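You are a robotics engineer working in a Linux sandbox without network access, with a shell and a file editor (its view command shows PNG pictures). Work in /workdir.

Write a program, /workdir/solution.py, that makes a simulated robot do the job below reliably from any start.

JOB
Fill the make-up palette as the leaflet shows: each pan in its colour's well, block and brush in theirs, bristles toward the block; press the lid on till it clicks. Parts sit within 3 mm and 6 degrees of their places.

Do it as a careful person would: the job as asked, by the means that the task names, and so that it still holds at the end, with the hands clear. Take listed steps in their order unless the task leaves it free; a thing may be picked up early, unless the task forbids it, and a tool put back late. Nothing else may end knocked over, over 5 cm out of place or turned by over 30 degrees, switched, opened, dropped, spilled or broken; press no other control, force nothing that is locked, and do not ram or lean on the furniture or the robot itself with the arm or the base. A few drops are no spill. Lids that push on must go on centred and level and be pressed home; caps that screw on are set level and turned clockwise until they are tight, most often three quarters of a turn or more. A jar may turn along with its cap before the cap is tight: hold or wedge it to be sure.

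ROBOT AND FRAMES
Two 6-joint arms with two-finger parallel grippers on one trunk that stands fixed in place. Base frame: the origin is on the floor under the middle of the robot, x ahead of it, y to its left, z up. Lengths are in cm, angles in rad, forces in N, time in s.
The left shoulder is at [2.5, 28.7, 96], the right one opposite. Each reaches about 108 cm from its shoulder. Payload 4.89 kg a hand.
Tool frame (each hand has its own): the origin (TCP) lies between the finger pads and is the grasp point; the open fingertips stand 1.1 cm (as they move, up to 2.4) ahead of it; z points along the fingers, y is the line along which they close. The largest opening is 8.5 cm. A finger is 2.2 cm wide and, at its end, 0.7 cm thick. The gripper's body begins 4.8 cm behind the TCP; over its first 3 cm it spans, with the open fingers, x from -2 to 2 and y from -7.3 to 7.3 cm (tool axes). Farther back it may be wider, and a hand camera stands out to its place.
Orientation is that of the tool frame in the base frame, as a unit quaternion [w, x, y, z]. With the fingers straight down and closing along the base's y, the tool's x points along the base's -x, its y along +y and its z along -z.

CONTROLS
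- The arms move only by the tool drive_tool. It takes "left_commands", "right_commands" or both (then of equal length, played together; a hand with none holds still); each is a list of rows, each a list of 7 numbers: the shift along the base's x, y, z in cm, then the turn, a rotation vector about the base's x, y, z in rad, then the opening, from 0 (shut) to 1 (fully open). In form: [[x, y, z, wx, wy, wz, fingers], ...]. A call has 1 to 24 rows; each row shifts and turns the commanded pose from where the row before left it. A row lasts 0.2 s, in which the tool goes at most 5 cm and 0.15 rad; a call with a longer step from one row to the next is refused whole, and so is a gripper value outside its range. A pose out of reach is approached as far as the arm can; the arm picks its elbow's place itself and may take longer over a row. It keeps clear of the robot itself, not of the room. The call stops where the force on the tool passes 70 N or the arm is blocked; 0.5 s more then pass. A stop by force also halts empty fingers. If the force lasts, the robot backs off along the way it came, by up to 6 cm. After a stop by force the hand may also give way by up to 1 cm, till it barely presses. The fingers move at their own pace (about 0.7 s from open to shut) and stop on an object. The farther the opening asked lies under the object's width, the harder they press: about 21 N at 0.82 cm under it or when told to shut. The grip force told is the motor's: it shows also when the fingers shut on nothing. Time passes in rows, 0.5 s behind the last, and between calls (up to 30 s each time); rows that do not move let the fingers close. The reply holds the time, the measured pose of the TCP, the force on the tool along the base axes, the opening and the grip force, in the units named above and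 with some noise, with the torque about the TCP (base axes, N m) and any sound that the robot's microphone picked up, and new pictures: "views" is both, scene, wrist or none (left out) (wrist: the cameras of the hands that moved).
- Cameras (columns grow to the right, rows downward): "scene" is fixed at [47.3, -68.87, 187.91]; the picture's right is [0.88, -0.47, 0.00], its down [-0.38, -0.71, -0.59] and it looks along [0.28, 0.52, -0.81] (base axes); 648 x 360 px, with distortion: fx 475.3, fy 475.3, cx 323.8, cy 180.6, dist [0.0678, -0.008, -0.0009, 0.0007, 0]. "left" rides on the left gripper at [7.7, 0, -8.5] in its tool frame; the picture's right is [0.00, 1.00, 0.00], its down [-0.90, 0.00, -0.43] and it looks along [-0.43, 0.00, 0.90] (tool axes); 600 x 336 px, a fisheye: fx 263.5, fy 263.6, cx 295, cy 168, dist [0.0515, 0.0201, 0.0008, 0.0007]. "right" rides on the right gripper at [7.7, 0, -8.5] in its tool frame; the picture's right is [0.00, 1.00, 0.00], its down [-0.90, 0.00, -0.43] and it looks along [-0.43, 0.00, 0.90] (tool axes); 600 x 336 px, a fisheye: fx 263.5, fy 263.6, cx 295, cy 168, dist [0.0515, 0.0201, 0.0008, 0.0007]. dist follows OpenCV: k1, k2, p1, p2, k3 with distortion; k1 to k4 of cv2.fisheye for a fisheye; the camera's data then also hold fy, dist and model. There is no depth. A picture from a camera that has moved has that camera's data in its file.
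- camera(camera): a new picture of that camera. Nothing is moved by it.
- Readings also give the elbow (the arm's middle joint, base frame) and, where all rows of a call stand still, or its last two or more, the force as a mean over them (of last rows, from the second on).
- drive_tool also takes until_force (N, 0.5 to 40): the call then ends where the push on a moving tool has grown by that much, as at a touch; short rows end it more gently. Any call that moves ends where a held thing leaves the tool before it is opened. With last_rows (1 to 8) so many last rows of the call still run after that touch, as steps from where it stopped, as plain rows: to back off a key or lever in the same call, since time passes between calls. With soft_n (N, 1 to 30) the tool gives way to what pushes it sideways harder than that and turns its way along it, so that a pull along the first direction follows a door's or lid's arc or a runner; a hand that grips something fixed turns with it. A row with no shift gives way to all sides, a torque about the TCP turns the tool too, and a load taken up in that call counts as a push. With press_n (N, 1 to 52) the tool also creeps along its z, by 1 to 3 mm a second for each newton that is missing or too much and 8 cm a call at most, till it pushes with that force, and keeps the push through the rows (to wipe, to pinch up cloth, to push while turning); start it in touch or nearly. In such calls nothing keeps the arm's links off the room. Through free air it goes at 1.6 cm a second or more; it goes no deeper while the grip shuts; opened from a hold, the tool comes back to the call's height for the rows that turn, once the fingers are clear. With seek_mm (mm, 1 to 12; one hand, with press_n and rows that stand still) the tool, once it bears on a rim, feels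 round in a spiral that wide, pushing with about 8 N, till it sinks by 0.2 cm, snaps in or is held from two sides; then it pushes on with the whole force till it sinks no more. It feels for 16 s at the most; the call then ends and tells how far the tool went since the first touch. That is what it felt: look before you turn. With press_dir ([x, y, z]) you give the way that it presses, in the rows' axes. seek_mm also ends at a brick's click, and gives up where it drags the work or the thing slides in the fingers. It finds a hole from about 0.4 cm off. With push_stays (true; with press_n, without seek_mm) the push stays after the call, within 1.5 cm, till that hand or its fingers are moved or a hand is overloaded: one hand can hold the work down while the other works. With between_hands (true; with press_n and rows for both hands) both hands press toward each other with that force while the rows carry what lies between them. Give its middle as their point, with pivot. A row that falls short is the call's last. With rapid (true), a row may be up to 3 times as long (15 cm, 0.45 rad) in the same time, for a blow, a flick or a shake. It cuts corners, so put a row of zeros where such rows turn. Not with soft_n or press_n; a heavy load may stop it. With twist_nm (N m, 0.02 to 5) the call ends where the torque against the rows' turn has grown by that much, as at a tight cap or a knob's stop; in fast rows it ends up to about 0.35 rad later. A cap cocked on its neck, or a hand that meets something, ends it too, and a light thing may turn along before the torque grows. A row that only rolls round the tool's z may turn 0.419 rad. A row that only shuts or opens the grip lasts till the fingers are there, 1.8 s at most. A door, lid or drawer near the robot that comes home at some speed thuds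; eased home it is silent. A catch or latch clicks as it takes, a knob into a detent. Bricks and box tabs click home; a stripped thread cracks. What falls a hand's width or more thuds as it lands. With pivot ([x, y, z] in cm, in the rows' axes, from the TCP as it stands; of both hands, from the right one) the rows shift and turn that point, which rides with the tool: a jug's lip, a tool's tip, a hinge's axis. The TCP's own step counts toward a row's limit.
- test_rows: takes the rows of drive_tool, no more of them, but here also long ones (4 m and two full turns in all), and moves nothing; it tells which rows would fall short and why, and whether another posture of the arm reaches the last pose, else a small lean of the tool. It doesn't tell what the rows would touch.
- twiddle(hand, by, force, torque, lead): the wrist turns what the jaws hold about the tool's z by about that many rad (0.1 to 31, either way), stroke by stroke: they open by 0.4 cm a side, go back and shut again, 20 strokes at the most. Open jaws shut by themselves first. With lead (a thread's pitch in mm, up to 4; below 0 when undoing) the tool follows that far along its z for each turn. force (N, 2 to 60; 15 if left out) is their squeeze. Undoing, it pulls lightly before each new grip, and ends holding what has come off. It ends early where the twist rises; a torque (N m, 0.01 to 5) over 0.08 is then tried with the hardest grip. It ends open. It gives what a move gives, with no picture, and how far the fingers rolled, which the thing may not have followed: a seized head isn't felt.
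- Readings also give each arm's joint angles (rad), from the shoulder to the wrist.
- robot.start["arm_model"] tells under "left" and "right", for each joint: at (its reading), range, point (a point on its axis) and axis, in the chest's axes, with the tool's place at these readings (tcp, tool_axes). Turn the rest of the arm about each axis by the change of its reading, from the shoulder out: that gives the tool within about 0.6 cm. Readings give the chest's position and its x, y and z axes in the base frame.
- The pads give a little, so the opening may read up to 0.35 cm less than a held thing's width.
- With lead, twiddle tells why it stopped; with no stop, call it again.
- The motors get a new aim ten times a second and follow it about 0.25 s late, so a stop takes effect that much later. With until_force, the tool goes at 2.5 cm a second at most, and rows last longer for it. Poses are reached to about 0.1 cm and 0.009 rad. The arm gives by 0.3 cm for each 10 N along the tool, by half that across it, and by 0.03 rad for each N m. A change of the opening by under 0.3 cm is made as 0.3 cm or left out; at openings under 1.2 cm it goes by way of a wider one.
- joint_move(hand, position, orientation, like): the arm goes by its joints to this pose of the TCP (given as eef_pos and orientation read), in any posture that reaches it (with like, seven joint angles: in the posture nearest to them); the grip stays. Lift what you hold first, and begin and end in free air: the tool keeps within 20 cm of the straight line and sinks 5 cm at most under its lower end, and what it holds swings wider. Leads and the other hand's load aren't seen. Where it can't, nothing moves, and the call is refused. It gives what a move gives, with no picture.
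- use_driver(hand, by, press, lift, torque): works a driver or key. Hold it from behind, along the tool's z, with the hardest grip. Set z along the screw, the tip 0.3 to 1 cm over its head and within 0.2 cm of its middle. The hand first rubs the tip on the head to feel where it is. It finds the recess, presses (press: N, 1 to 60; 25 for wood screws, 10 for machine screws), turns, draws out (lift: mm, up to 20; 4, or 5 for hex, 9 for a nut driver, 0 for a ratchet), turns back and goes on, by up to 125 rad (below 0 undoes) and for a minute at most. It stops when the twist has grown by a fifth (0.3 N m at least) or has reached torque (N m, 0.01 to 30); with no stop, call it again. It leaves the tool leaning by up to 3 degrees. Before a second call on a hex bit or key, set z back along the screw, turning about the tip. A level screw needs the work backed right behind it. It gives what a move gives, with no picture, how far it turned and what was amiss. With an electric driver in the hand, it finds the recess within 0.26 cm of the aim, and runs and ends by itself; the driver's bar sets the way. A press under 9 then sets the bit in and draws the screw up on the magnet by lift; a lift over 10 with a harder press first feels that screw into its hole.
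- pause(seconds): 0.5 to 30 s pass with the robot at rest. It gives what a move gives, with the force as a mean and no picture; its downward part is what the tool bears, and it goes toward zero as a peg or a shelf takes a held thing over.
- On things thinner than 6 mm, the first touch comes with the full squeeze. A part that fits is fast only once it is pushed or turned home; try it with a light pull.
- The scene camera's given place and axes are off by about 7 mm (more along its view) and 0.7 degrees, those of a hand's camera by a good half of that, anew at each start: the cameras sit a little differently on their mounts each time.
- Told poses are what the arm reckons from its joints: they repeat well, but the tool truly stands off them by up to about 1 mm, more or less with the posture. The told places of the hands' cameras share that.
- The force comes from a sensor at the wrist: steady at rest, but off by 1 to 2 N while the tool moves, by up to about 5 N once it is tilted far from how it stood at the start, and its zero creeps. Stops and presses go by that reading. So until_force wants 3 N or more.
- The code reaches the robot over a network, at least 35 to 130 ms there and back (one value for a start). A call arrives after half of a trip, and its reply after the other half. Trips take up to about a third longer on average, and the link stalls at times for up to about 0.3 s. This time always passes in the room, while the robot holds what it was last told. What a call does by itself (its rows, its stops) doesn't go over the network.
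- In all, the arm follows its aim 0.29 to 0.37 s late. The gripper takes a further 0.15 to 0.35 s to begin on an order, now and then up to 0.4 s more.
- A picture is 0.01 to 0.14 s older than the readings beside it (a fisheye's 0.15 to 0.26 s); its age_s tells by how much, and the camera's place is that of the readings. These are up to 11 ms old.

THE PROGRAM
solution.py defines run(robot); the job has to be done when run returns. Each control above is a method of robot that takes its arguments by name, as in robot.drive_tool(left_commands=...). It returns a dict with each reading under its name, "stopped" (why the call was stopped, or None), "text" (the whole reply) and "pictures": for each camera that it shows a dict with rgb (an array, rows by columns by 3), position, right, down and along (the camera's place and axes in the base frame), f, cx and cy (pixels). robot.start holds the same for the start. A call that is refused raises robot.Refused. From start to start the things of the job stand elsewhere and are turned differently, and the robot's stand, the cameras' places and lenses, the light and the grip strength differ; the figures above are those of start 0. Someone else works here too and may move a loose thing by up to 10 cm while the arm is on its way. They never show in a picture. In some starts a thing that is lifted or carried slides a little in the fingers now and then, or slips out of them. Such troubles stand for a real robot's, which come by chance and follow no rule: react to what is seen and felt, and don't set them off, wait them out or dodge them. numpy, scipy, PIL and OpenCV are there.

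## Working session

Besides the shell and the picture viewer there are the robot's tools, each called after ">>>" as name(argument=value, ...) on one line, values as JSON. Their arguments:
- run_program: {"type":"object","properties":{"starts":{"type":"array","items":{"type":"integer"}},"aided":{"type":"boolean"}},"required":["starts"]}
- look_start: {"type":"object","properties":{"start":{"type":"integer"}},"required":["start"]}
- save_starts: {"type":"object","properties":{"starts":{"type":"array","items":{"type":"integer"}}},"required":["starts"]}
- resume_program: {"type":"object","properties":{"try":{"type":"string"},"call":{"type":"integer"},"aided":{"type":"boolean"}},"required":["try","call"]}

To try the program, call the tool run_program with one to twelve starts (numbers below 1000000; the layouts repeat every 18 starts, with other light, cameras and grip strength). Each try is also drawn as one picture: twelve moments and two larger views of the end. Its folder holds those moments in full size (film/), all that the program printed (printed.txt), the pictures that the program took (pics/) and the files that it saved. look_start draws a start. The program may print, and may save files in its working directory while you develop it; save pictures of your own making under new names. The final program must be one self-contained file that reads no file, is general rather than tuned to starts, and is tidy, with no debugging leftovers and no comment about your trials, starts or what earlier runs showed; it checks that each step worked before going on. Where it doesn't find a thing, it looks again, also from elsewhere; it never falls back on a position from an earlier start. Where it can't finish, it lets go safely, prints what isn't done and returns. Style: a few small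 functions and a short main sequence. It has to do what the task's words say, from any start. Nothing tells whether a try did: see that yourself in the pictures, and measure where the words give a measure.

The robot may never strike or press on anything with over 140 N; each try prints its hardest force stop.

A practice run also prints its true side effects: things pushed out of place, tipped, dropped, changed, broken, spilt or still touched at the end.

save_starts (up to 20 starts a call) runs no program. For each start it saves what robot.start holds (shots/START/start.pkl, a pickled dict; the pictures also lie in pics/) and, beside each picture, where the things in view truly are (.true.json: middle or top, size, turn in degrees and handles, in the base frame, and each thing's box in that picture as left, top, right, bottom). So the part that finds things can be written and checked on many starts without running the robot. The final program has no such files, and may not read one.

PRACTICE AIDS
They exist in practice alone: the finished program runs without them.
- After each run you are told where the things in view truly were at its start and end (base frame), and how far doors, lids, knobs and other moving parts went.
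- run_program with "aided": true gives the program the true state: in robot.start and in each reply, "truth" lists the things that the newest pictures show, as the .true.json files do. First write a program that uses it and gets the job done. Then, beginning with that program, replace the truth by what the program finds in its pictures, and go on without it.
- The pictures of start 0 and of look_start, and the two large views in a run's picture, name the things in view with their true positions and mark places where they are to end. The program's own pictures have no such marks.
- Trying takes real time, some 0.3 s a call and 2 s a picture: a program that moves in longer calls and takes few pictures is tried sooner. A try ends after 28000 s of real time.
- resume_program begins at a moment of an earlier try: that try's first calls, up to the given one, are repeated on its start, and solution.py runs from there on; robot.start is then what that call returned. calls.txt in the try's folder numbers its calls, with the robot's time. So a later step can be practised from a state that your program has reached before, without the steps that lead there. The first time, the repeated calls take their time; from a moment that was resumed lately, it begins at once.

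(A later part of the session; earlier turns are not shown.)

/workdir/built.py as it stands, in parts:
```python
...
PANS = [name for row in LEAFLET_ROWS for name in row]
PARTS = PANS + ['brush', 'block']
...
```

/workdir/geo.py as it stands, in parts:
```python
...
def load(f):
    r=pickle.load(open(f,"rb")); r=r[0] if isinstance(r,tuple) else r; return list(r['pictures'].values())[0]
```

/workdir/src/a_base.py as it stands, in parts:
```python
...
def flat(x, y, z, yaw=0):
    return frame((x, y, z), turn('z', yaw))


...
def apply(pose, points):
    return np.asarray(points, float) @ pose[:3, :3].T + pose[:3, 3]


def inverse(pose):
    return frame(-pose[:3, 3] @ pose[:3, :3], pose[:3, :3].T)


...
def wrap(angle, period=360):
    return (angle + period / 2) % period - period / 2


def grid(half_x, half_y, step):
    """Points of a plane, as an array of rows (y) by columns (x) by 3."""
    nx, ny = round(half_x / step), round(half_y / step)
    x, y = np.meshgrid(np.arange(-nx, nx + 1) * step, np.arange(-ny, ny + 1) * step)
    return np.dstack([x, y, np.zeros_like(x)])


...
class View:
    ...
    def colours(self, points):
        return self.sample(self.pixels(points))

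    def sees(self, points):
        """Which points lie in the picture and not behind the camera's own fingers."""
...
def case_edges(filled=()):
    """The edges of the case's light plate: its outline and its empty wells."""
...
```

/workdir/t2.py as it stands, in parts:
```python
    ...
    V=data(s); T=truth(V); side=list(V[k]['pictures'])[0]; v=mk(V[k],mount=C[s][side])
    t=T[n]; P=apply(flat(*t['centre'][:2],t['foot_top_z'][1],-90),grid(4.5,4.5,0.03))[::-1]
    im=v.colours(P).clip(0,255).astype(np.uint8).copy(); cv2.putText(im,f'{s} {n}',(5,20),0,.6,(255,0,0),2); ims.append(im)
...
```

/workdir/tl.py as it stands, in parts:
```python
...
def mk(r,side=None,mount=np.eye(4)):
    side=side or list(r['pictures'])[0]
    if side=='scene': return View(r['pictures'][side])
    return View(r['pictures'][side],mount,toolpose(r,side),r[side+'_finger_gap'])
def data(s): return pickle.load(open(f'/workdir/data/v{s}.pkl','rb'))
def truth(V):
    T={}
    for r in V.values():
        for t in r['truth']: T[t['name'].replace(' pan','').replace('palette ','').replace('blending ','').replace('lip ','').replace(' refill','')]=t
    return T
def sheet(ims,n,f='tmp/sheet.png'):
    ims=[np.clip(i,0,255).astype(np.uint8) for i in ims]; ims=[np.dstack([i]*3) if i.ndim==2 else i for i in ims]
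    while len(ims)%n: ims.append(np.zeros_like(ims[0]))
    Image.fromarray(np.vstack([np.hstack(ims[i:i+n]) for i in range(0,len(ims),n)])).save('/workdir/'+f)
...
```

View /workdir/tmp/sheet.png

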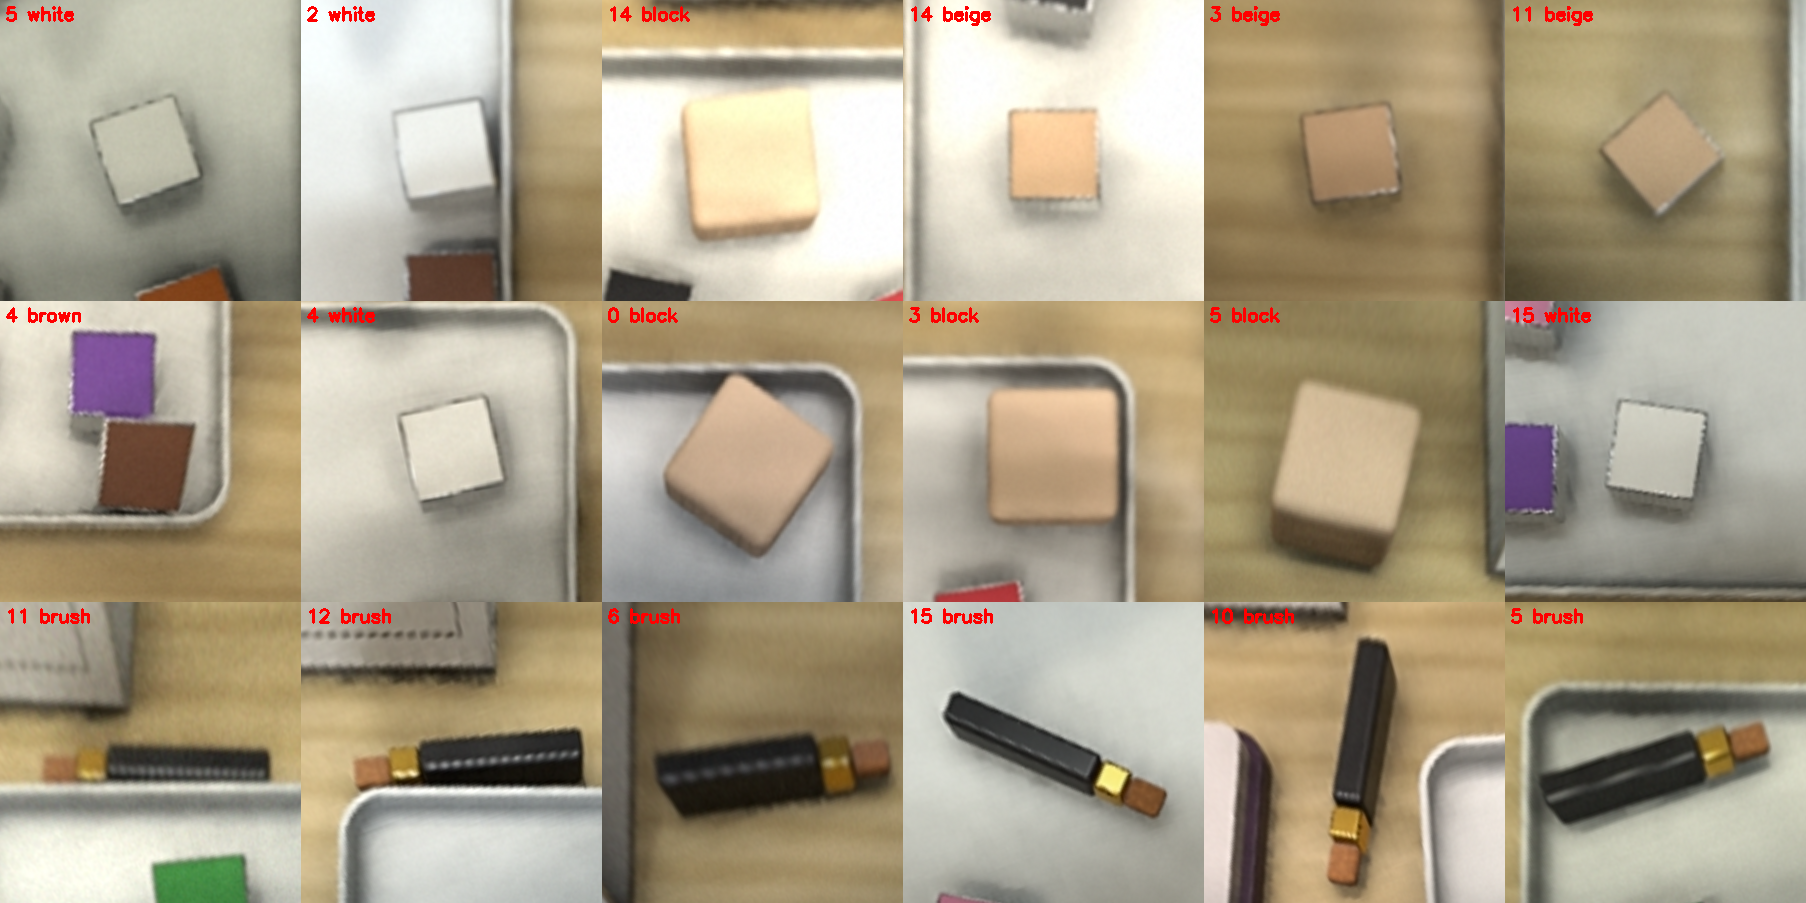

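```bash
cd /workdir && cat > t3.py <<'E'
from tl import *
import time
C=pickle.load(open('data/cal.pkl','rb'))
def square_scores(shade, size, step):
    n, half = round(0.75*size/step), round(size/2/step)
    sides=[]
    for axis in (0,1):
        mean=cv2.blur(shade,(n,1) if axis==0 else (1,n))
        slope=np.linalg.norm(np.roll(mean,1,axis)-np.roll(mean,-1,axis),axis=-1)
        slope=maximum_filter(slope,(3,1) if axis==0 else (1,3))
        sides+=[np.roll(slope,k,axis) for k in (-half,half)]
    m=round(0.68*size/step)
    spread=np.sqrt(np.maximum(cv2.blur(shade**2,(m,m))-cv2.blur(shade,(m,m))**2,0).sum(-1))
    edge=4/sum(1/(s+1e-3) for s in sides)
    return edge/(edge+0.1+2*spread)
def squares(view,centre,half,z,size,step=0.1):
    pts=grid(half,half,step)+(*centre,z)
    shade=np.log(view.colours(pts)+20); seen=view.sees(pts)
    n=len(pts); best=np.zeros((n,n)); ang=np.zeros((n,n))
    for yaw in range(-45,45,6):
        M=cv2.getRotationMatrix2D((n//2,n//2),yaw,1)
        sc=square_scores(cv2.warpAffine(shade,M,(n,n)),size,step)
        sc=cv2.warpAffine(sc,M,(n,n),flags=cv2.WARP_INVERSE_MAP|cv2.INTER_LINEAR)
        ang[sc>best]=yaw; best=np.maximum(best,sc)
    k=round(size/step)
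    best*=cv2.blur(seen.astype(np.float32),(k,k))>0.97
    best[np.hypot(*(pts[...,:2]-centre).transpose(2,0,1))>half-size]=0
    out=[]
    for r,c in zip(*np.where((best==maximum_filter(best,k))&(best>0.15))):
        out.append((best[r,c],pts[r,c],ang[r,c],np.median(view.colours(pts[r-8:r+9,c-8:c+9]),(0,1))))
    return sorted(out,key=lambda o:-o[0])
rows=[]
for s in range(18):
    V=data(s); T=truth(V); case=C[s]['case']
    for k in ('sL0','sL1','sR0','sR1'):
        side=list(V[k]['pictures'])[0]; v=mk(V[k],mount=C[s][side])
        cam=v.told; cen=(cam[:3,3]+cam[:3,2]*(75.5-cam[2,3])/cam[2,2])[:2]
        plate=np.median(v.colours(apply(case,case_edges(PARTS)[:,:3]*[.95,.92,1])),0)
        for size,names,z in ((2.8,PANS,75.5),(4.0,['block'],75.7)):
            if size==4 and side=='right': continue
            t=time.time(); out=squares(v,cen,25,z,size); t=time.time()-t
            tr=[];fa=[]
            for sc,p,a,col in out:
                l=apply(inverse(case),p)
                if abs(l[0])<12.5 and abs(l[1])<8: continue
                m=[n for n in names if np.hypot(*(p[:2]-T[n]['centre'][:2]))<1]
                if m: tr.append(f'{m[0][:3]}{sc:.2f}'); rows.append((s,k,m[0],sc,col,plate,wrap(a-T[m[0]]['yaw'],90)))
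                else: fa.append(f'{sc:.2f}@{p[0]:.0f},{p[1]:.0f}')
            miss=[n for n in names if v.sees(np.array(T[n]['centre'])+[[1.5,1.5,.6],[-1.5,1.5,.6],[1.5,-1.5,.6],[-1.5,-1.5,.6]]).all() and np.hypot(*(cen-T[n]['centre'][:2]))<21 and not any(x.startswith(n[:3]) for x in tr)]
            print(s,k,size,'low',tr[-1:],'F',fa[:2],'MISS' if miss else '',*miss,end=' || ')
    print(f'{t:.1f}')
pickle.dump(rows,open('tmp/rows.pkl','wb'))
E
python3 t3.py | sed "s/'//g"
```

```text
0 sL0 2.8 low [bei0.74] F [0.49@90,26, 0.44@88,26]  || 0 sL0 4.0 low [] F [0.43@92,26, 0.37@88,26]  || 0 sL1 2.8 low [tea0.79] F [0.39@107,25, 0.38@90,22]  || 0 sL1 4.0 low [blo0.71] F [0.59@106,26, 0.31@87,22]  || 0 sR0 2.8 low [ora0.23] F [0.46@94,-16, 0.43@78,-12]  || 0 sR1 2.8 low [pin0.70] F [0.37@91,-12, 0.37@98,-20]  || 0.8
1 sL0 2.8 low [tea0.73] F [0.42@73,17, 0.39@73,21]  || 1 sL0 4.0 low [] F [0.35@82,36, 0.32@77,25]  || 1 sL1 2.8 low [red0.79] F [0.44@99,19, 0.39@102,26]  || 1 sL1 4.0 low [blo0.67] F [0.40@99,20, 0.36@82,16]  || 1 sR0 2.8 low [ora0.74] F [0.46@78,-17, 0.45@73,-17]  || 1 sR1 2.8 low [bro0.68] F [0.42@78,-17, 0.39@84,-14]  || 0.6
2 sL0 2.8 low [bei0.52] F [0.39@84,27, 0.38@73,42]  || 2 sL0 4.0 low [] F [0.41@73,36, 0.32@84,46]  || 2 sL1 2.8 low [bei0.71] F [0.40@100,28, 0.34@102,35]  || 2 sL1 4.0 low [blo0.73] F [0.33@100,29, 0.31@85,26]  || 2 sR0 2.8 low [whi0.66] F [0.43@78,-7, 0.42@73,-7]  || 2 sR1 2.8 low [pin0.65] F [0.39@100,-8, 0.39@78,-7]  || 0.9
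3 sL0 2.8 low [bei0.66] F [0.53@84,31, 0.37@73,31]  || 3 sL0 4.0 low [] F [0.25@78,31, 0.25@83,36]  || 3 sL1 2.8 low [bei0.69] F [0.63@101,31, 0.40@88,31]  || 3 sL1 4.0 low [blo0.80] F [0.39@101,31, 0.25@84,36]  || 3 sR0 2.8 low [bro0.64] F [0.45@73,-7, 0.42@78,-7]  || 3 sR1 2.8 low [pin0.68] F [0.53@97,-7, 0.37@78,-7]  || 0.7
4 sL0 2.8 low [bei0.69] F [0.41@78,41, 0.33@81,41]  || 4 sL0 4.0 low [] F [0.32@85,41, 0.31@78,42]  || 4 sL1 2.8 low [bei0.63] F [0.41@85,37, 0.38@79,41]  || 4 sL1 4.0 low [blo0.75] F [0.39@82,37, 0.39@101,41]  || 4 sR0 2.8 low [pin0.65] F [0.41@83,-12, 0.36@81,-13]  || 4 sR1 2.8 low [bro0.35] F [0.42@101,5, 0.33@86,7]  || 0.8
5 sL0 2.8 low [bei0.62] F [0.46@88,32, 0.39@77,31]  || 5 sL0 4.0 low [] F [0.31@82,27, 0.30@82,32]  || 5 sL1 2.8 low [bei0.63] F [0.34@107,34, 0.33@89,31]  || 5 sL1 4.0 low [blo0.76] F [0.37@83,27, 0.24@91,37]  || 5 sR0 2.8 low [gre0.65] F [0.41@83,-7, 0.39@78,-7]  || 5 sR1 2.8 low [pin0.60] F [0.43@94,-7, 0.36@91,-7]  || 0.8
6 sL0 2.8 low [yel0.69] F [0.38@73,26, 0.36@76,26]  || 6 sL0 4.0 low [] F [0.32@81,41, 0.26@86,32]  || 6 sL1 2.8 low [tea0.77] F [0.36@101,23, 0.32@88,26]  || 6 sL1 4.0 low [blo0.70] F [0.36@82,22, 0.36@86,22]  || 6 sR0 2.8 low [pin0.66] F [0.42@78,-13, 0.40@73,-12]  || 6 sR1 2.8 low [pin0.65] F [0.39@97,-11, 0.39@101,-9]  || 0.7
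7 sL0 2.8 low [bei0.47] F [0.41@84,32, 0.40@84,51]  || 7 sL0 4.0 low [] F [0.36@87,42, 0.36@77,36]  || 7 sL1 2.8 low [red0.73] F [0.35@88,36, 0.34@100,32]  || 7 sL1 4.0 low [blo0.64] F [0.37@84,41, 0.35@104,33]  || 7 sR0 2.8 low [ora0.72] F [0.52@82,-3, 0.44@72,-3]  || 7 sR1 2.8 low [pin0.72] F [0.50@101,-3, 0.36@92,-3]  || 0.8
8 sL0 2.8 low [yel0.70] F [0.41@79,27, 0.38@78,31]  || 8 sL0 4.0 low [] F [0.37@89,50, 0.31@79,27]  || 8 sL1 2.8 low [tea0.74] F [0.47@105,32, 0.32@107,35]  || 8 sL1 4.0 low [blo0.73] F [0.29@87,47, 0.23@93,46]  || 8 sR0 2.8 low [pin0.72] F [0.42@78,-7, 0.41@89,-7]  || 8 sR1 2.8 low [pin0.64] F [0.40@109,1, 0.38@91,-7]  || 0.8
9 sL0 2.8 low [bei0.61] F [0.48@83,25, 0.35@83,13]  || 9 sL0 4.0 low [] F [0.37@89,41, 0.36@83,25]  || 9 sL1 2.8 low [yel0.74] F [0.36@93,25, 0.36@84,26]  || 9 sL1 4.0 low [blo0.67] F [0.51@106,25, 0.40@87,21]  || 9 sR0 2.8 low [bro0.64] F [0.42@83,-12, 0.41@78,-12]  || 9 sR1 2.8 low [pin0.64] F [0.38@83,-12, 0.37@98,-9]  || 0.8
10 sL0 2.8 low [bei0.67] F [0.31@83,51, 0.31@79,25]  || 10 sL0 4.0 low [] F [0.31@74,37, 0.30@74,44]  || 10 sL1 2.8 low [bla0.63] F [0.39@85,32, 0.35@102,42]  || 10 sL1 4.0 low [blo0.58] F [0.31@105,41, 0.30@101,36]  || 10 sR0 2.8 low [ora0.70] F [0.43@72,-3, 0.41@75,-3]  || 10 sR1 2.8 low [bro0.28] F [0.40@95,4, 0.31@78,7]  || 1.5
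11 sL0 2.8 low [bei0.63] F [0.35@82,43, 0.30@72,53]  || 11 sL0 4.0 low [] F [0.30@75,46, 0.30@73,42]  || 11 sL1 2.8 low [bla0.71] F [0.33@87,41, 0.32@80,41]  || 11 sL1 4.0 low [blo0.67] F [0.33@83,42, 0.26@99,44]  || 11 sR0 2.8 low [pin0.62] F [0.46@82,-12, 0.40@73,3]  || 11 sR1 2.8 low [whi0.16] F [0.32@101,6, 0.30@79,3]  || 0.6
12 sL0 2.8 low [bei0.54] F [0.48@83,31, 0.31@59,26]  || 12 sL0 4.0 low [] F [0.33@73,31, 0.31@86,38]  || 12 sL1 2.8 low [yel0.62] F [0.33@100,32, 0.32@78,31]  || 12 sL1 4.0 low [blo0.59] F [0.33@87,38, 0.29@81,46]  || 12 sR0 2.8 low [pin0.73] F [0.43@73,-7, 0.43@78,-7]  || 12 sR1 2.8 low [pin0.64] F [0.38@78,-7, 0.36@97,-5]  || 0.8
13 sL0 2.8 low [yel0.75] F [0.43@75,26, 0.35@88,37]  || 13 sL0 4.0 low [] F [0.37@81,26, 0.36@88,42]  || 13 sL1 2.8 low [red0.77] F [0.41@104,25, 0.39@107,27]  || 13 sL1 4.0 low [blo0.68] F [0.41@86,22, 0.40@101,26]  || 13 sR0 2.8 low [pin0.67] F [0.43@78,-12, 0.42@73,-12]  || 13 sR1 2.8 low [pin0.64] F [0.44@101,-11, 0.35@84,-12]  || 0.9
14 sL0 2.8 low [red0.28] F [0.35@86,46, 0.34@88,31]  || 14 sL0 4.0 low [] F [0.39@78,32, 0.32@85,30]  || 14 sL1 2.8 low [bei0.66] F [0.51@88,21, 0.44@97,22]  || 14 sL1 4.0 low [blo0.44] F [0.50@96,22, 0.46@87,22]  || 14 sR0 2.8 low [pin0.71] F [0.49@89,-7, 0.44@78,-7]  || 14 sR1 2.8 low [pin0.63] F [0.38@91,-7, 0.36@84,-7]  || 0.8
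15 sL0 2.8 low [red0.18] F [0.35@73,41, 0.34@74,38]  || 15 sL0 4.0 low [] F [0.37@88,56, 0.33@74,47]  || 15 sL1 2.8 low [tea0.69] F [0.37@101,39, 0.34@102,45]  || 15 sL1 4.0 low [blo0.70] F [0.38@93,42, 0.36@101,39]  || 15 sR0 2.8 low [bro0.67] F [0.48@87,3, 0.44@82,-12]  || 15 sR1 2.8 low [pin0.68] F [0.41@102,4, 0.41@79,3]  || 0.7
16 sL0 2.8 low [red0.18] F [0.44@74,32, 0.32@77,51]  || 16 sL0 4.0 low [] F [0.38@79,32, 0.32@75,32]  || 16 sL1 2.8 low [bei0.73] F [0.45@101,36, 0.44@86,32]  || 16 sL1 4.0 low [blo0.60] F [0.35@80,32, 0.26@97,33]  || 16 sR0 2.8 low [pin0.73] F [0.44@73,-2, 0.40@78,-2]  || 16 sR1 2.8 low [pin0.70] F [0.35@92,-2, 0.35@90,-4]  || 0.7
17 sL0 2.8 low [bei0.70] F [0.39@92,30, 0.38@80,31]  || 17 sL0 4.0 low [] F [0.42@87,37, 0.40@86,46]  || 17 sL1 2.8 low [bei0.73] F [0.45@105,27, 0.43@92,30]  || 17 sL1 4.0 low [blo0.75] F [0.36@97,26, 0.31@89,36]  || 17 sR0 2.8 low [ora0.58] F [0.43@78,-7, 0.43@83,-7]  || 17 sR1 2.8 low [pin0.64] F [0.33@98,-8, 0.32@98,-15]  || 0.8
```

```bash
cd /workdir && cat > t4.py <<'E'
from tl import *
rows=pickle.load(open('tmp/rows.pkl','rb'))
import matplotlib; matplotlib.use('Agg'); import matplotlib.pyplot as plt
fig,ax=plt.subplots(1,2,figsize=(16,8))
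print('angle err',np.percentile([abs(r[6]) for r in rows if r[3]>.5],[50,90,100]))
for n in PANS+['block']:
    X=np.array([np.log((r[4]+8)/(r[5]+8)) for r in rows if r[2]==n and r[3]>.3])
    a,b,l=X[:,0]-X[:,1],X[:,2]-X[:,1],X.mean(1)
    col=np.clip(np.exp(np.median(X,0))*.85,0,1)
    ax[0].scatter(a,b,color=col,edgecolors='k'); ax[1].scatter(a,l,color=col,edgecolors='k')
    print(n,len(X),(np.exp(np.median(X,0))).round(2),np.array([a.std(),b.std(),l.std()]).round(2))
plt.tight_layout(); plt.savefig('tmp/sheet.png',dpi=80)
E
python3 t4.py
```

```text
Traceback (most recent call last):
  File "/workdir/t4.py", line 3, in <module>
    import matplotlib; matplotlib.use('Agg'); import matplotlib.pyplot as plt
    ^^^^^^^^^^^^^^^^^
ModuleNotFoundError: No module named 'matplotlib'
```

```bash
cd /workdir && cat > t4.py <<'E'
from tl import *
rows=pickle.load(open('tmp/rows.pkl','rb'))
im=np.full((700,1400,3),200,np.uint8)
print('angle err',np.percentile([abs(r[6]) for r in rows if r[3]>.5],[50,90,100]))
for n in PANS+['block']:
    X=np.array([np.log((r[4]+8)/(r[5]+8)) for r in rows if r[2]==n and r[3]>.3])
    a,b,l=X[:,0]-X[:,1],X[:,2]-X[:,1],X.mean(1)
    col=[int(c) for c in np.clip(np.exp(np.median(X,0))*220,0,255)]
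    for i in range(len(a)):
        cv2.circle(im,(int(330+220*a[i]),int(300-220*b[i])),4,col,-1); cv2.circle(im,(int(1030+220*a[i]),int(200-280*l[i])),4,col,-1)
    print(n,len(X),(np.exp(np.median(X,0))).round(2),np.array([a.std(),b.std(),l.std()]).round(2))
sheet([im],1)
E
python3 t4.py
```

```text
angle err [2. 4. 7.]
black 33 [0.3  0.31 0.32] [0.02 0.02 0.18]
brown 28 [0.54 0.39 0.31] [0.03 0.04 0.17]
beige 29 [0.88 0.76 0.62] [0.03 0.03 0.17]
white 25 [1.1  1.14 1.15] [0.01 0.02 0.11]
pink 36 [1.04 0.74 0.89] [0.05 0.02 0.13]
red 29 [0.86 0.34 0.37] [0.04 0.02 0.07]
orange 27 [1.03 0.63 0.34] [0.04 0.08 0.14]
yellow 24 [0.96 0.84 0.3 ] [0.04 0.09 0.18]
purple 19 [0.64 0.46 0.88] [0.02 0.03 0.1 ]
blue 18 [0.35 0.5  0.91] [0.03 0.02 0.08]
teal 34 [0.31 0.69 0.7 ] [0.06 0.02 0.16]
green 25 [0.43 0.8  0.46] [0.03 0.03 0.07]
block 18 [1.05 0.99 0.86] [0.03 0.02 0.06]
```

View /workdir/tmp/sheet.png

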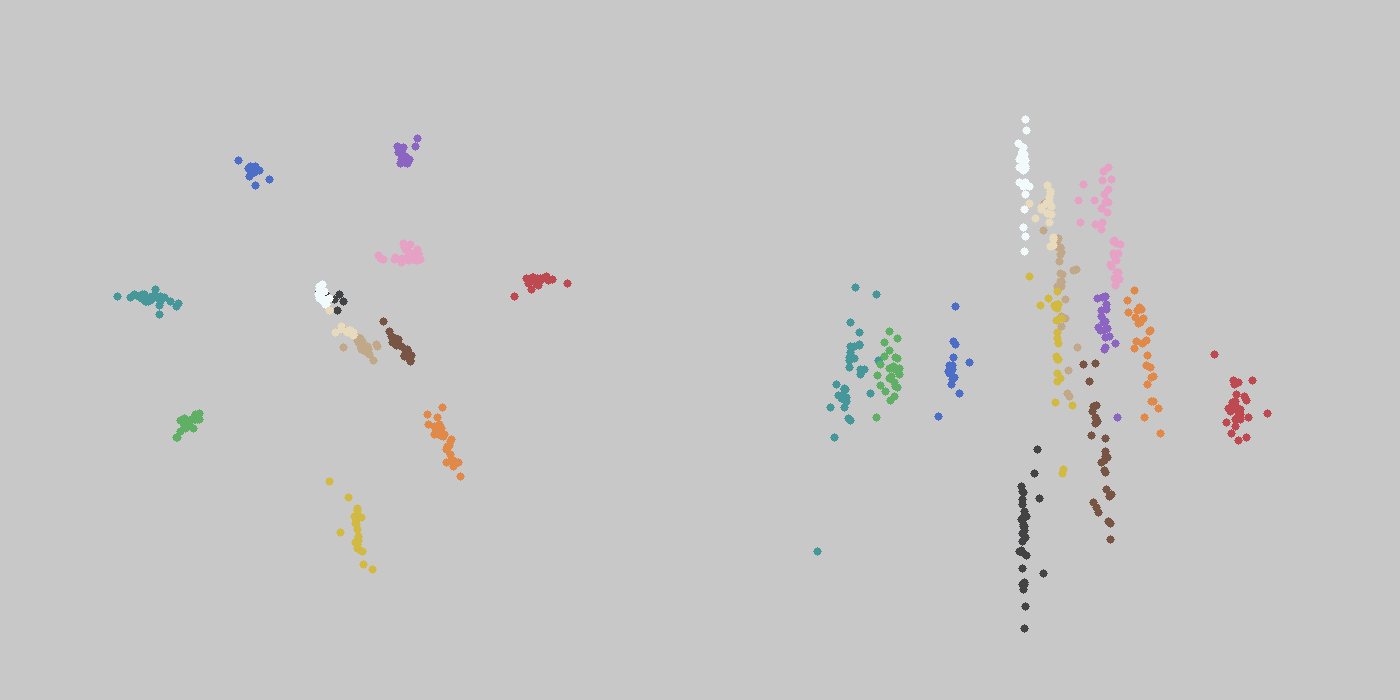

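```bash
cd /workdir && cat > t5.py <<'E'
from tl import *
C=pickle.load(open('data/cal.pkl','rb'))
ims=[]
for i in range(6):
    r=pickle.load(open(f'runs/007_start7/lid{i}.pkl','rb')); 
    p=list(r[0]['pictures'].values())[0]; im=p['rgb'][::-1,::-1].copy(); ims.append(im)
    print(i,r[1]['left_eef_pos'],r[1]['left_orientation'],r[1]['left_finger_gap'])
for s in (0,14,15):
    V=data(s); T=truth(V); v=mk(V['lid'],mount=C[s]['left']); t=T['lid']
    P=apply(flat(*t['centre'][:2],74.1,t['yaw']),grid(15,8.4,0.05))[::-1][:336,:600]
    ims.append(v.colours(P))
sheet(ims,3)
E
python3 t5.py
```

```text
0 [69.43, 20.35, 80.93] [0.004, 0.717, 0.697, -0.004] 2.55
1 [69.89, 20.28, 78.79] [0.006, 0.719, 0.695, 0.001] 1.0
2 [69.52, 20.33, 80.98] [0.0, 0.718, 0.697, -0.004] 1.0
3 [88.3, 16.2, 79.54] [0.007, 0.703, 0.711, -0.003] 1.0
4 [88.35, 14.71, 79.56] [0.001, 0.702, 0.712, -0.004] 1.0
5 [88.33, 14.74, 84.09] [0.002, 0.702, 0.712, -0.004] 2.52
```

View /workdir/tmp/sheet.png

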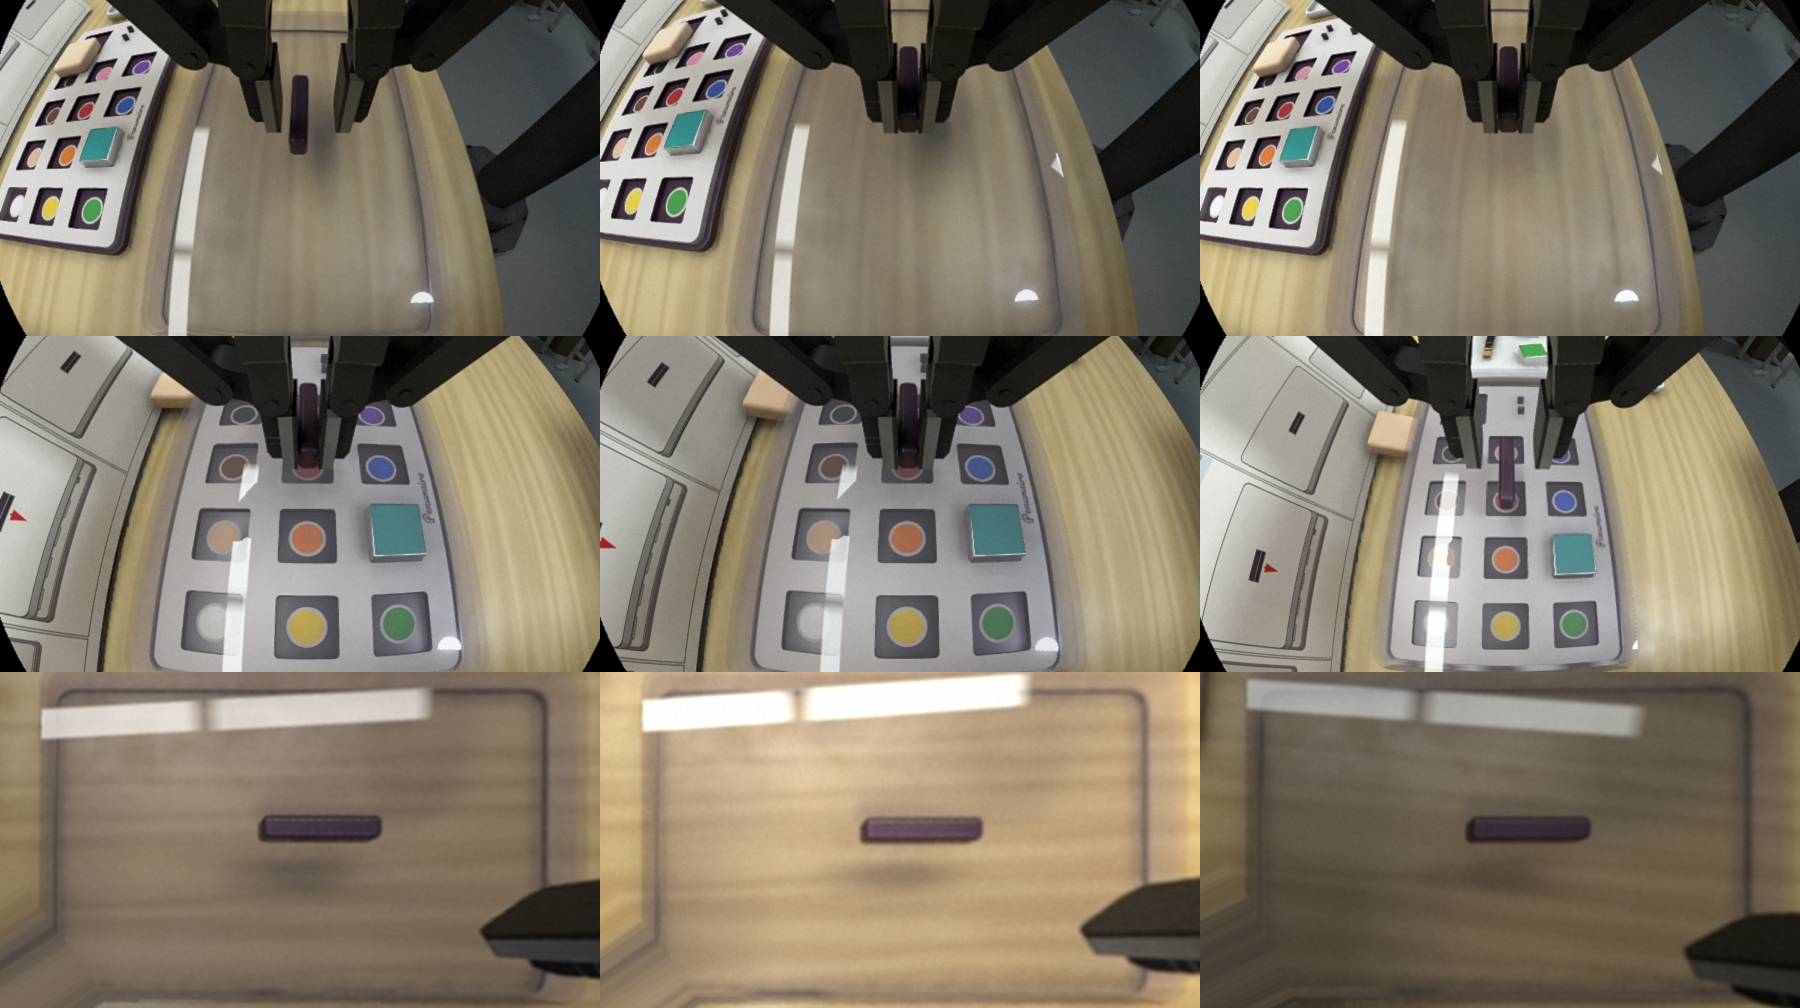

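```bash
cd /workdir && cat > t6.py <<'E'
from tl import *
C=pickle.load(open('data/cal.pkl','rb'))
ims=[]
for s in range(18):
    V=data(s); T=truth(V); case=C[s]['case']; t=T['brush']; row=[]
    for k in ('sR1','brush'):
        v=mk(V[k],mount=C[s]['right'])
        plate=np.median(mk(V['sR1'],mount=C[s]['right']).colours(apply(case,case_edges(PARTS)[:,:3]*[.95,.92,1])),0)
        F=flat(*t['centre'][:2],t['foot_top_z'][1]-.1,t['yaw']+90)
        im=v.colours(apply(F,grid(5,2.2,0.035))[::-1]).clip(0,255).astype(np.uint8).copy()
        for x in (-3.6,1.4,2.4,3.6): cv2.line(im,(int(143+x/.035),0),(int(143+x/.035),15),(255,0,0))
        for y in (-.5,.5): cv2.line(im,(0,int(63+y/.035)),(15,int(63+y/.035)),(255,0,0))
        cv2.putText(im,f'{s}',(25,120),0,.5,(255,0,0),2); ims.append(im)
        if k=='sR1':
          for x,h in ((-1.1,2),(1.9,.2),(3,.2)):
            c=np.log((np.median(v.colours(apply(F,grid(h,.2,.1)+[x,0,-.1])),(0,1))+8)/(plate+8)); row.append(np.array([c[0]-c[1],c[2]-c[1],c.mean()]).round(2))
    v=mk(V['sR1'],mount=C[s]['right']); c=np.log((np.median(v.colours(apply(case,grid(2,5,.1)+[45,0,0])),(0,1))+8)/(plate+8)); row.append(np.array([c[0]-c[1],c[2]-c[1],c.mean()]).round(2))
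    v=mk(V['lid'],mount=C[s]['left']); t=T['lid'];  plate=np.median(mk(V['c0'],mount=C[s]['left']).colours(apply(case,case_edges(PARTS)[:,:3]*[.95,.92,1])),0)
    c=np.log((np.median(v.colours(apply(flat(*t['centre'][:2],77.7,t['yaw']),grid(2,.2,.1))),(0,1))+8)/(plate+8)); row.append(np.array([c[0]-c[1],c[2]-c[1],c.mean()]).round(2))
    print(s,*row)
sheet(ims,6)
E
python3 t6.py
```

```text
0 [-0.02  0.01 -0.98] [ 0.06 -0.58 -0.11] [ 0.34 -0.44 -0.68] [ 0.09 -0.31 -0.46] [ 0.15  0.19 -0.98]
1 [-0.03  0.03 -0.57] [-0.05 -0.15  0.06] [ 0.31 -0.31 -0.53] [ 0.1  -0.31 -0.41] [ 0.19  0.18 -0.94]
2 [-0.03  0.02 -0.82] [ 0.09 -0.59 -0.23] [ 0.33 -0.41 -0.6 ] [-0.03 -0.    0.03] [ 0.24  0.13 -0.93]
3 [ 0.03 -0.01 -1.4 ] [ 0.19 -0.78 -0.61] [ 0.34 -0.44 -0.63] [ 0.12 -0.31 -0.44] [ 0.17  0.18 -1.06]
4 [-0.03  0.02 -0.48] [ 0.15 -0.76 -0.28] [ 0.34 -0.45 -0.7 ] [ 0.1  -0.32 -0.41] [ 0.18  0.18 -0.84]
5 [-0.03  0.01 -1.35] [ 0.17 -0.78 -0.6 ] [ 0.3  -0.35 -0.64] [ 0.1  -0.31 -0.53] [ 0.16  0.19 -0.97]
6 [-0.03  0.03 -1.28] [ 0.   -0.36 -1.37] [ 0.22 -0.49 -0.94] [ 0.07 -0.26 -0.42] [ 0.16  0.2  -1.01]
7 [-0.02 -0.02 -0.48] [-0.01 -0.09  0.05] [ 0.32 -0.43 -0.64] [ 0.1  -0.32 -0.51] [ 0.17  0.19 -0.98]
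8 [-0.02  0.02 -1.36] [ 0.18 -0.79 -0.49] [ 0.33 -0.33 -0.6 ] [ 0.1  -0.29 -0.49] [ 0.17  0.2  -1.06]
9 [-0.02  0.02 -1.08] [ 0.08 -0.38 -0.19] [ 0.06 -0.05 -0.03] [ 0.1  -0.31 -0.3 ] [ 0.2   0.18 -1.03]
10 [-0.01  0.01 -1.3 ] [ 0.16 -0.71 -0.28] [ 0.32 -0.4  -0.6 ] [ 0.09 -0.31 -0.43] [ 0.15  0.13 -0.95]
11 [ 0.01 -0.02 -1.47] [ 0.18 -0.73 -0.63] [ 0.22 -0.31 -0.56] [ 0.1  -0.3  -0.48] [ 0.17  0.19 -0.93]
12 [-0.02 -0.01 -1.34] [ 0.29 -0.57 -0.7 ] [ 0.23 -0.35 -0.45] [ 0.09 -0.3  -0.4 ] [ 0.15  0.17 -0.95]
13 [-0.04  0.03 -0.49] [-0.06 -0.31  0.1 ] [ 0.31 -0.38 -0.64] [ 0.09 -0.31 -0.43] [ 0.18  0.2  -1.07]
14 [-0.02  0.02 -1.32] [ 0.07 -0.57 -0.19] [ 0.34 -0.39 -0.62] [ 0.1  -0.31 -0.46] [ 0.19  0.13 -0.93]
15 [-0.04  0.03 -0.2 ] [-0.02 -0.04  0.31] [ 0.37 -0.49 -0.64] [ 0.12 -0.33 -0.42] [ 0.18  0.18 -1.09]
16 [-0.02  0.03 -0.92] [ 0.05 -0.45 -0.09] [ 0.33 -0.28 -0.58] [ 0.1  -0.31 -0.43] [ 0.17  0.17 -0.88]
17 [-0.03  0.03 -1.09] [ 0.14 -0.68 -0.28] [ 0.23 -0.23 -0.49] [ 0.11 -0.31 -0.42] [ 0.18  0.17 -0.93]
```

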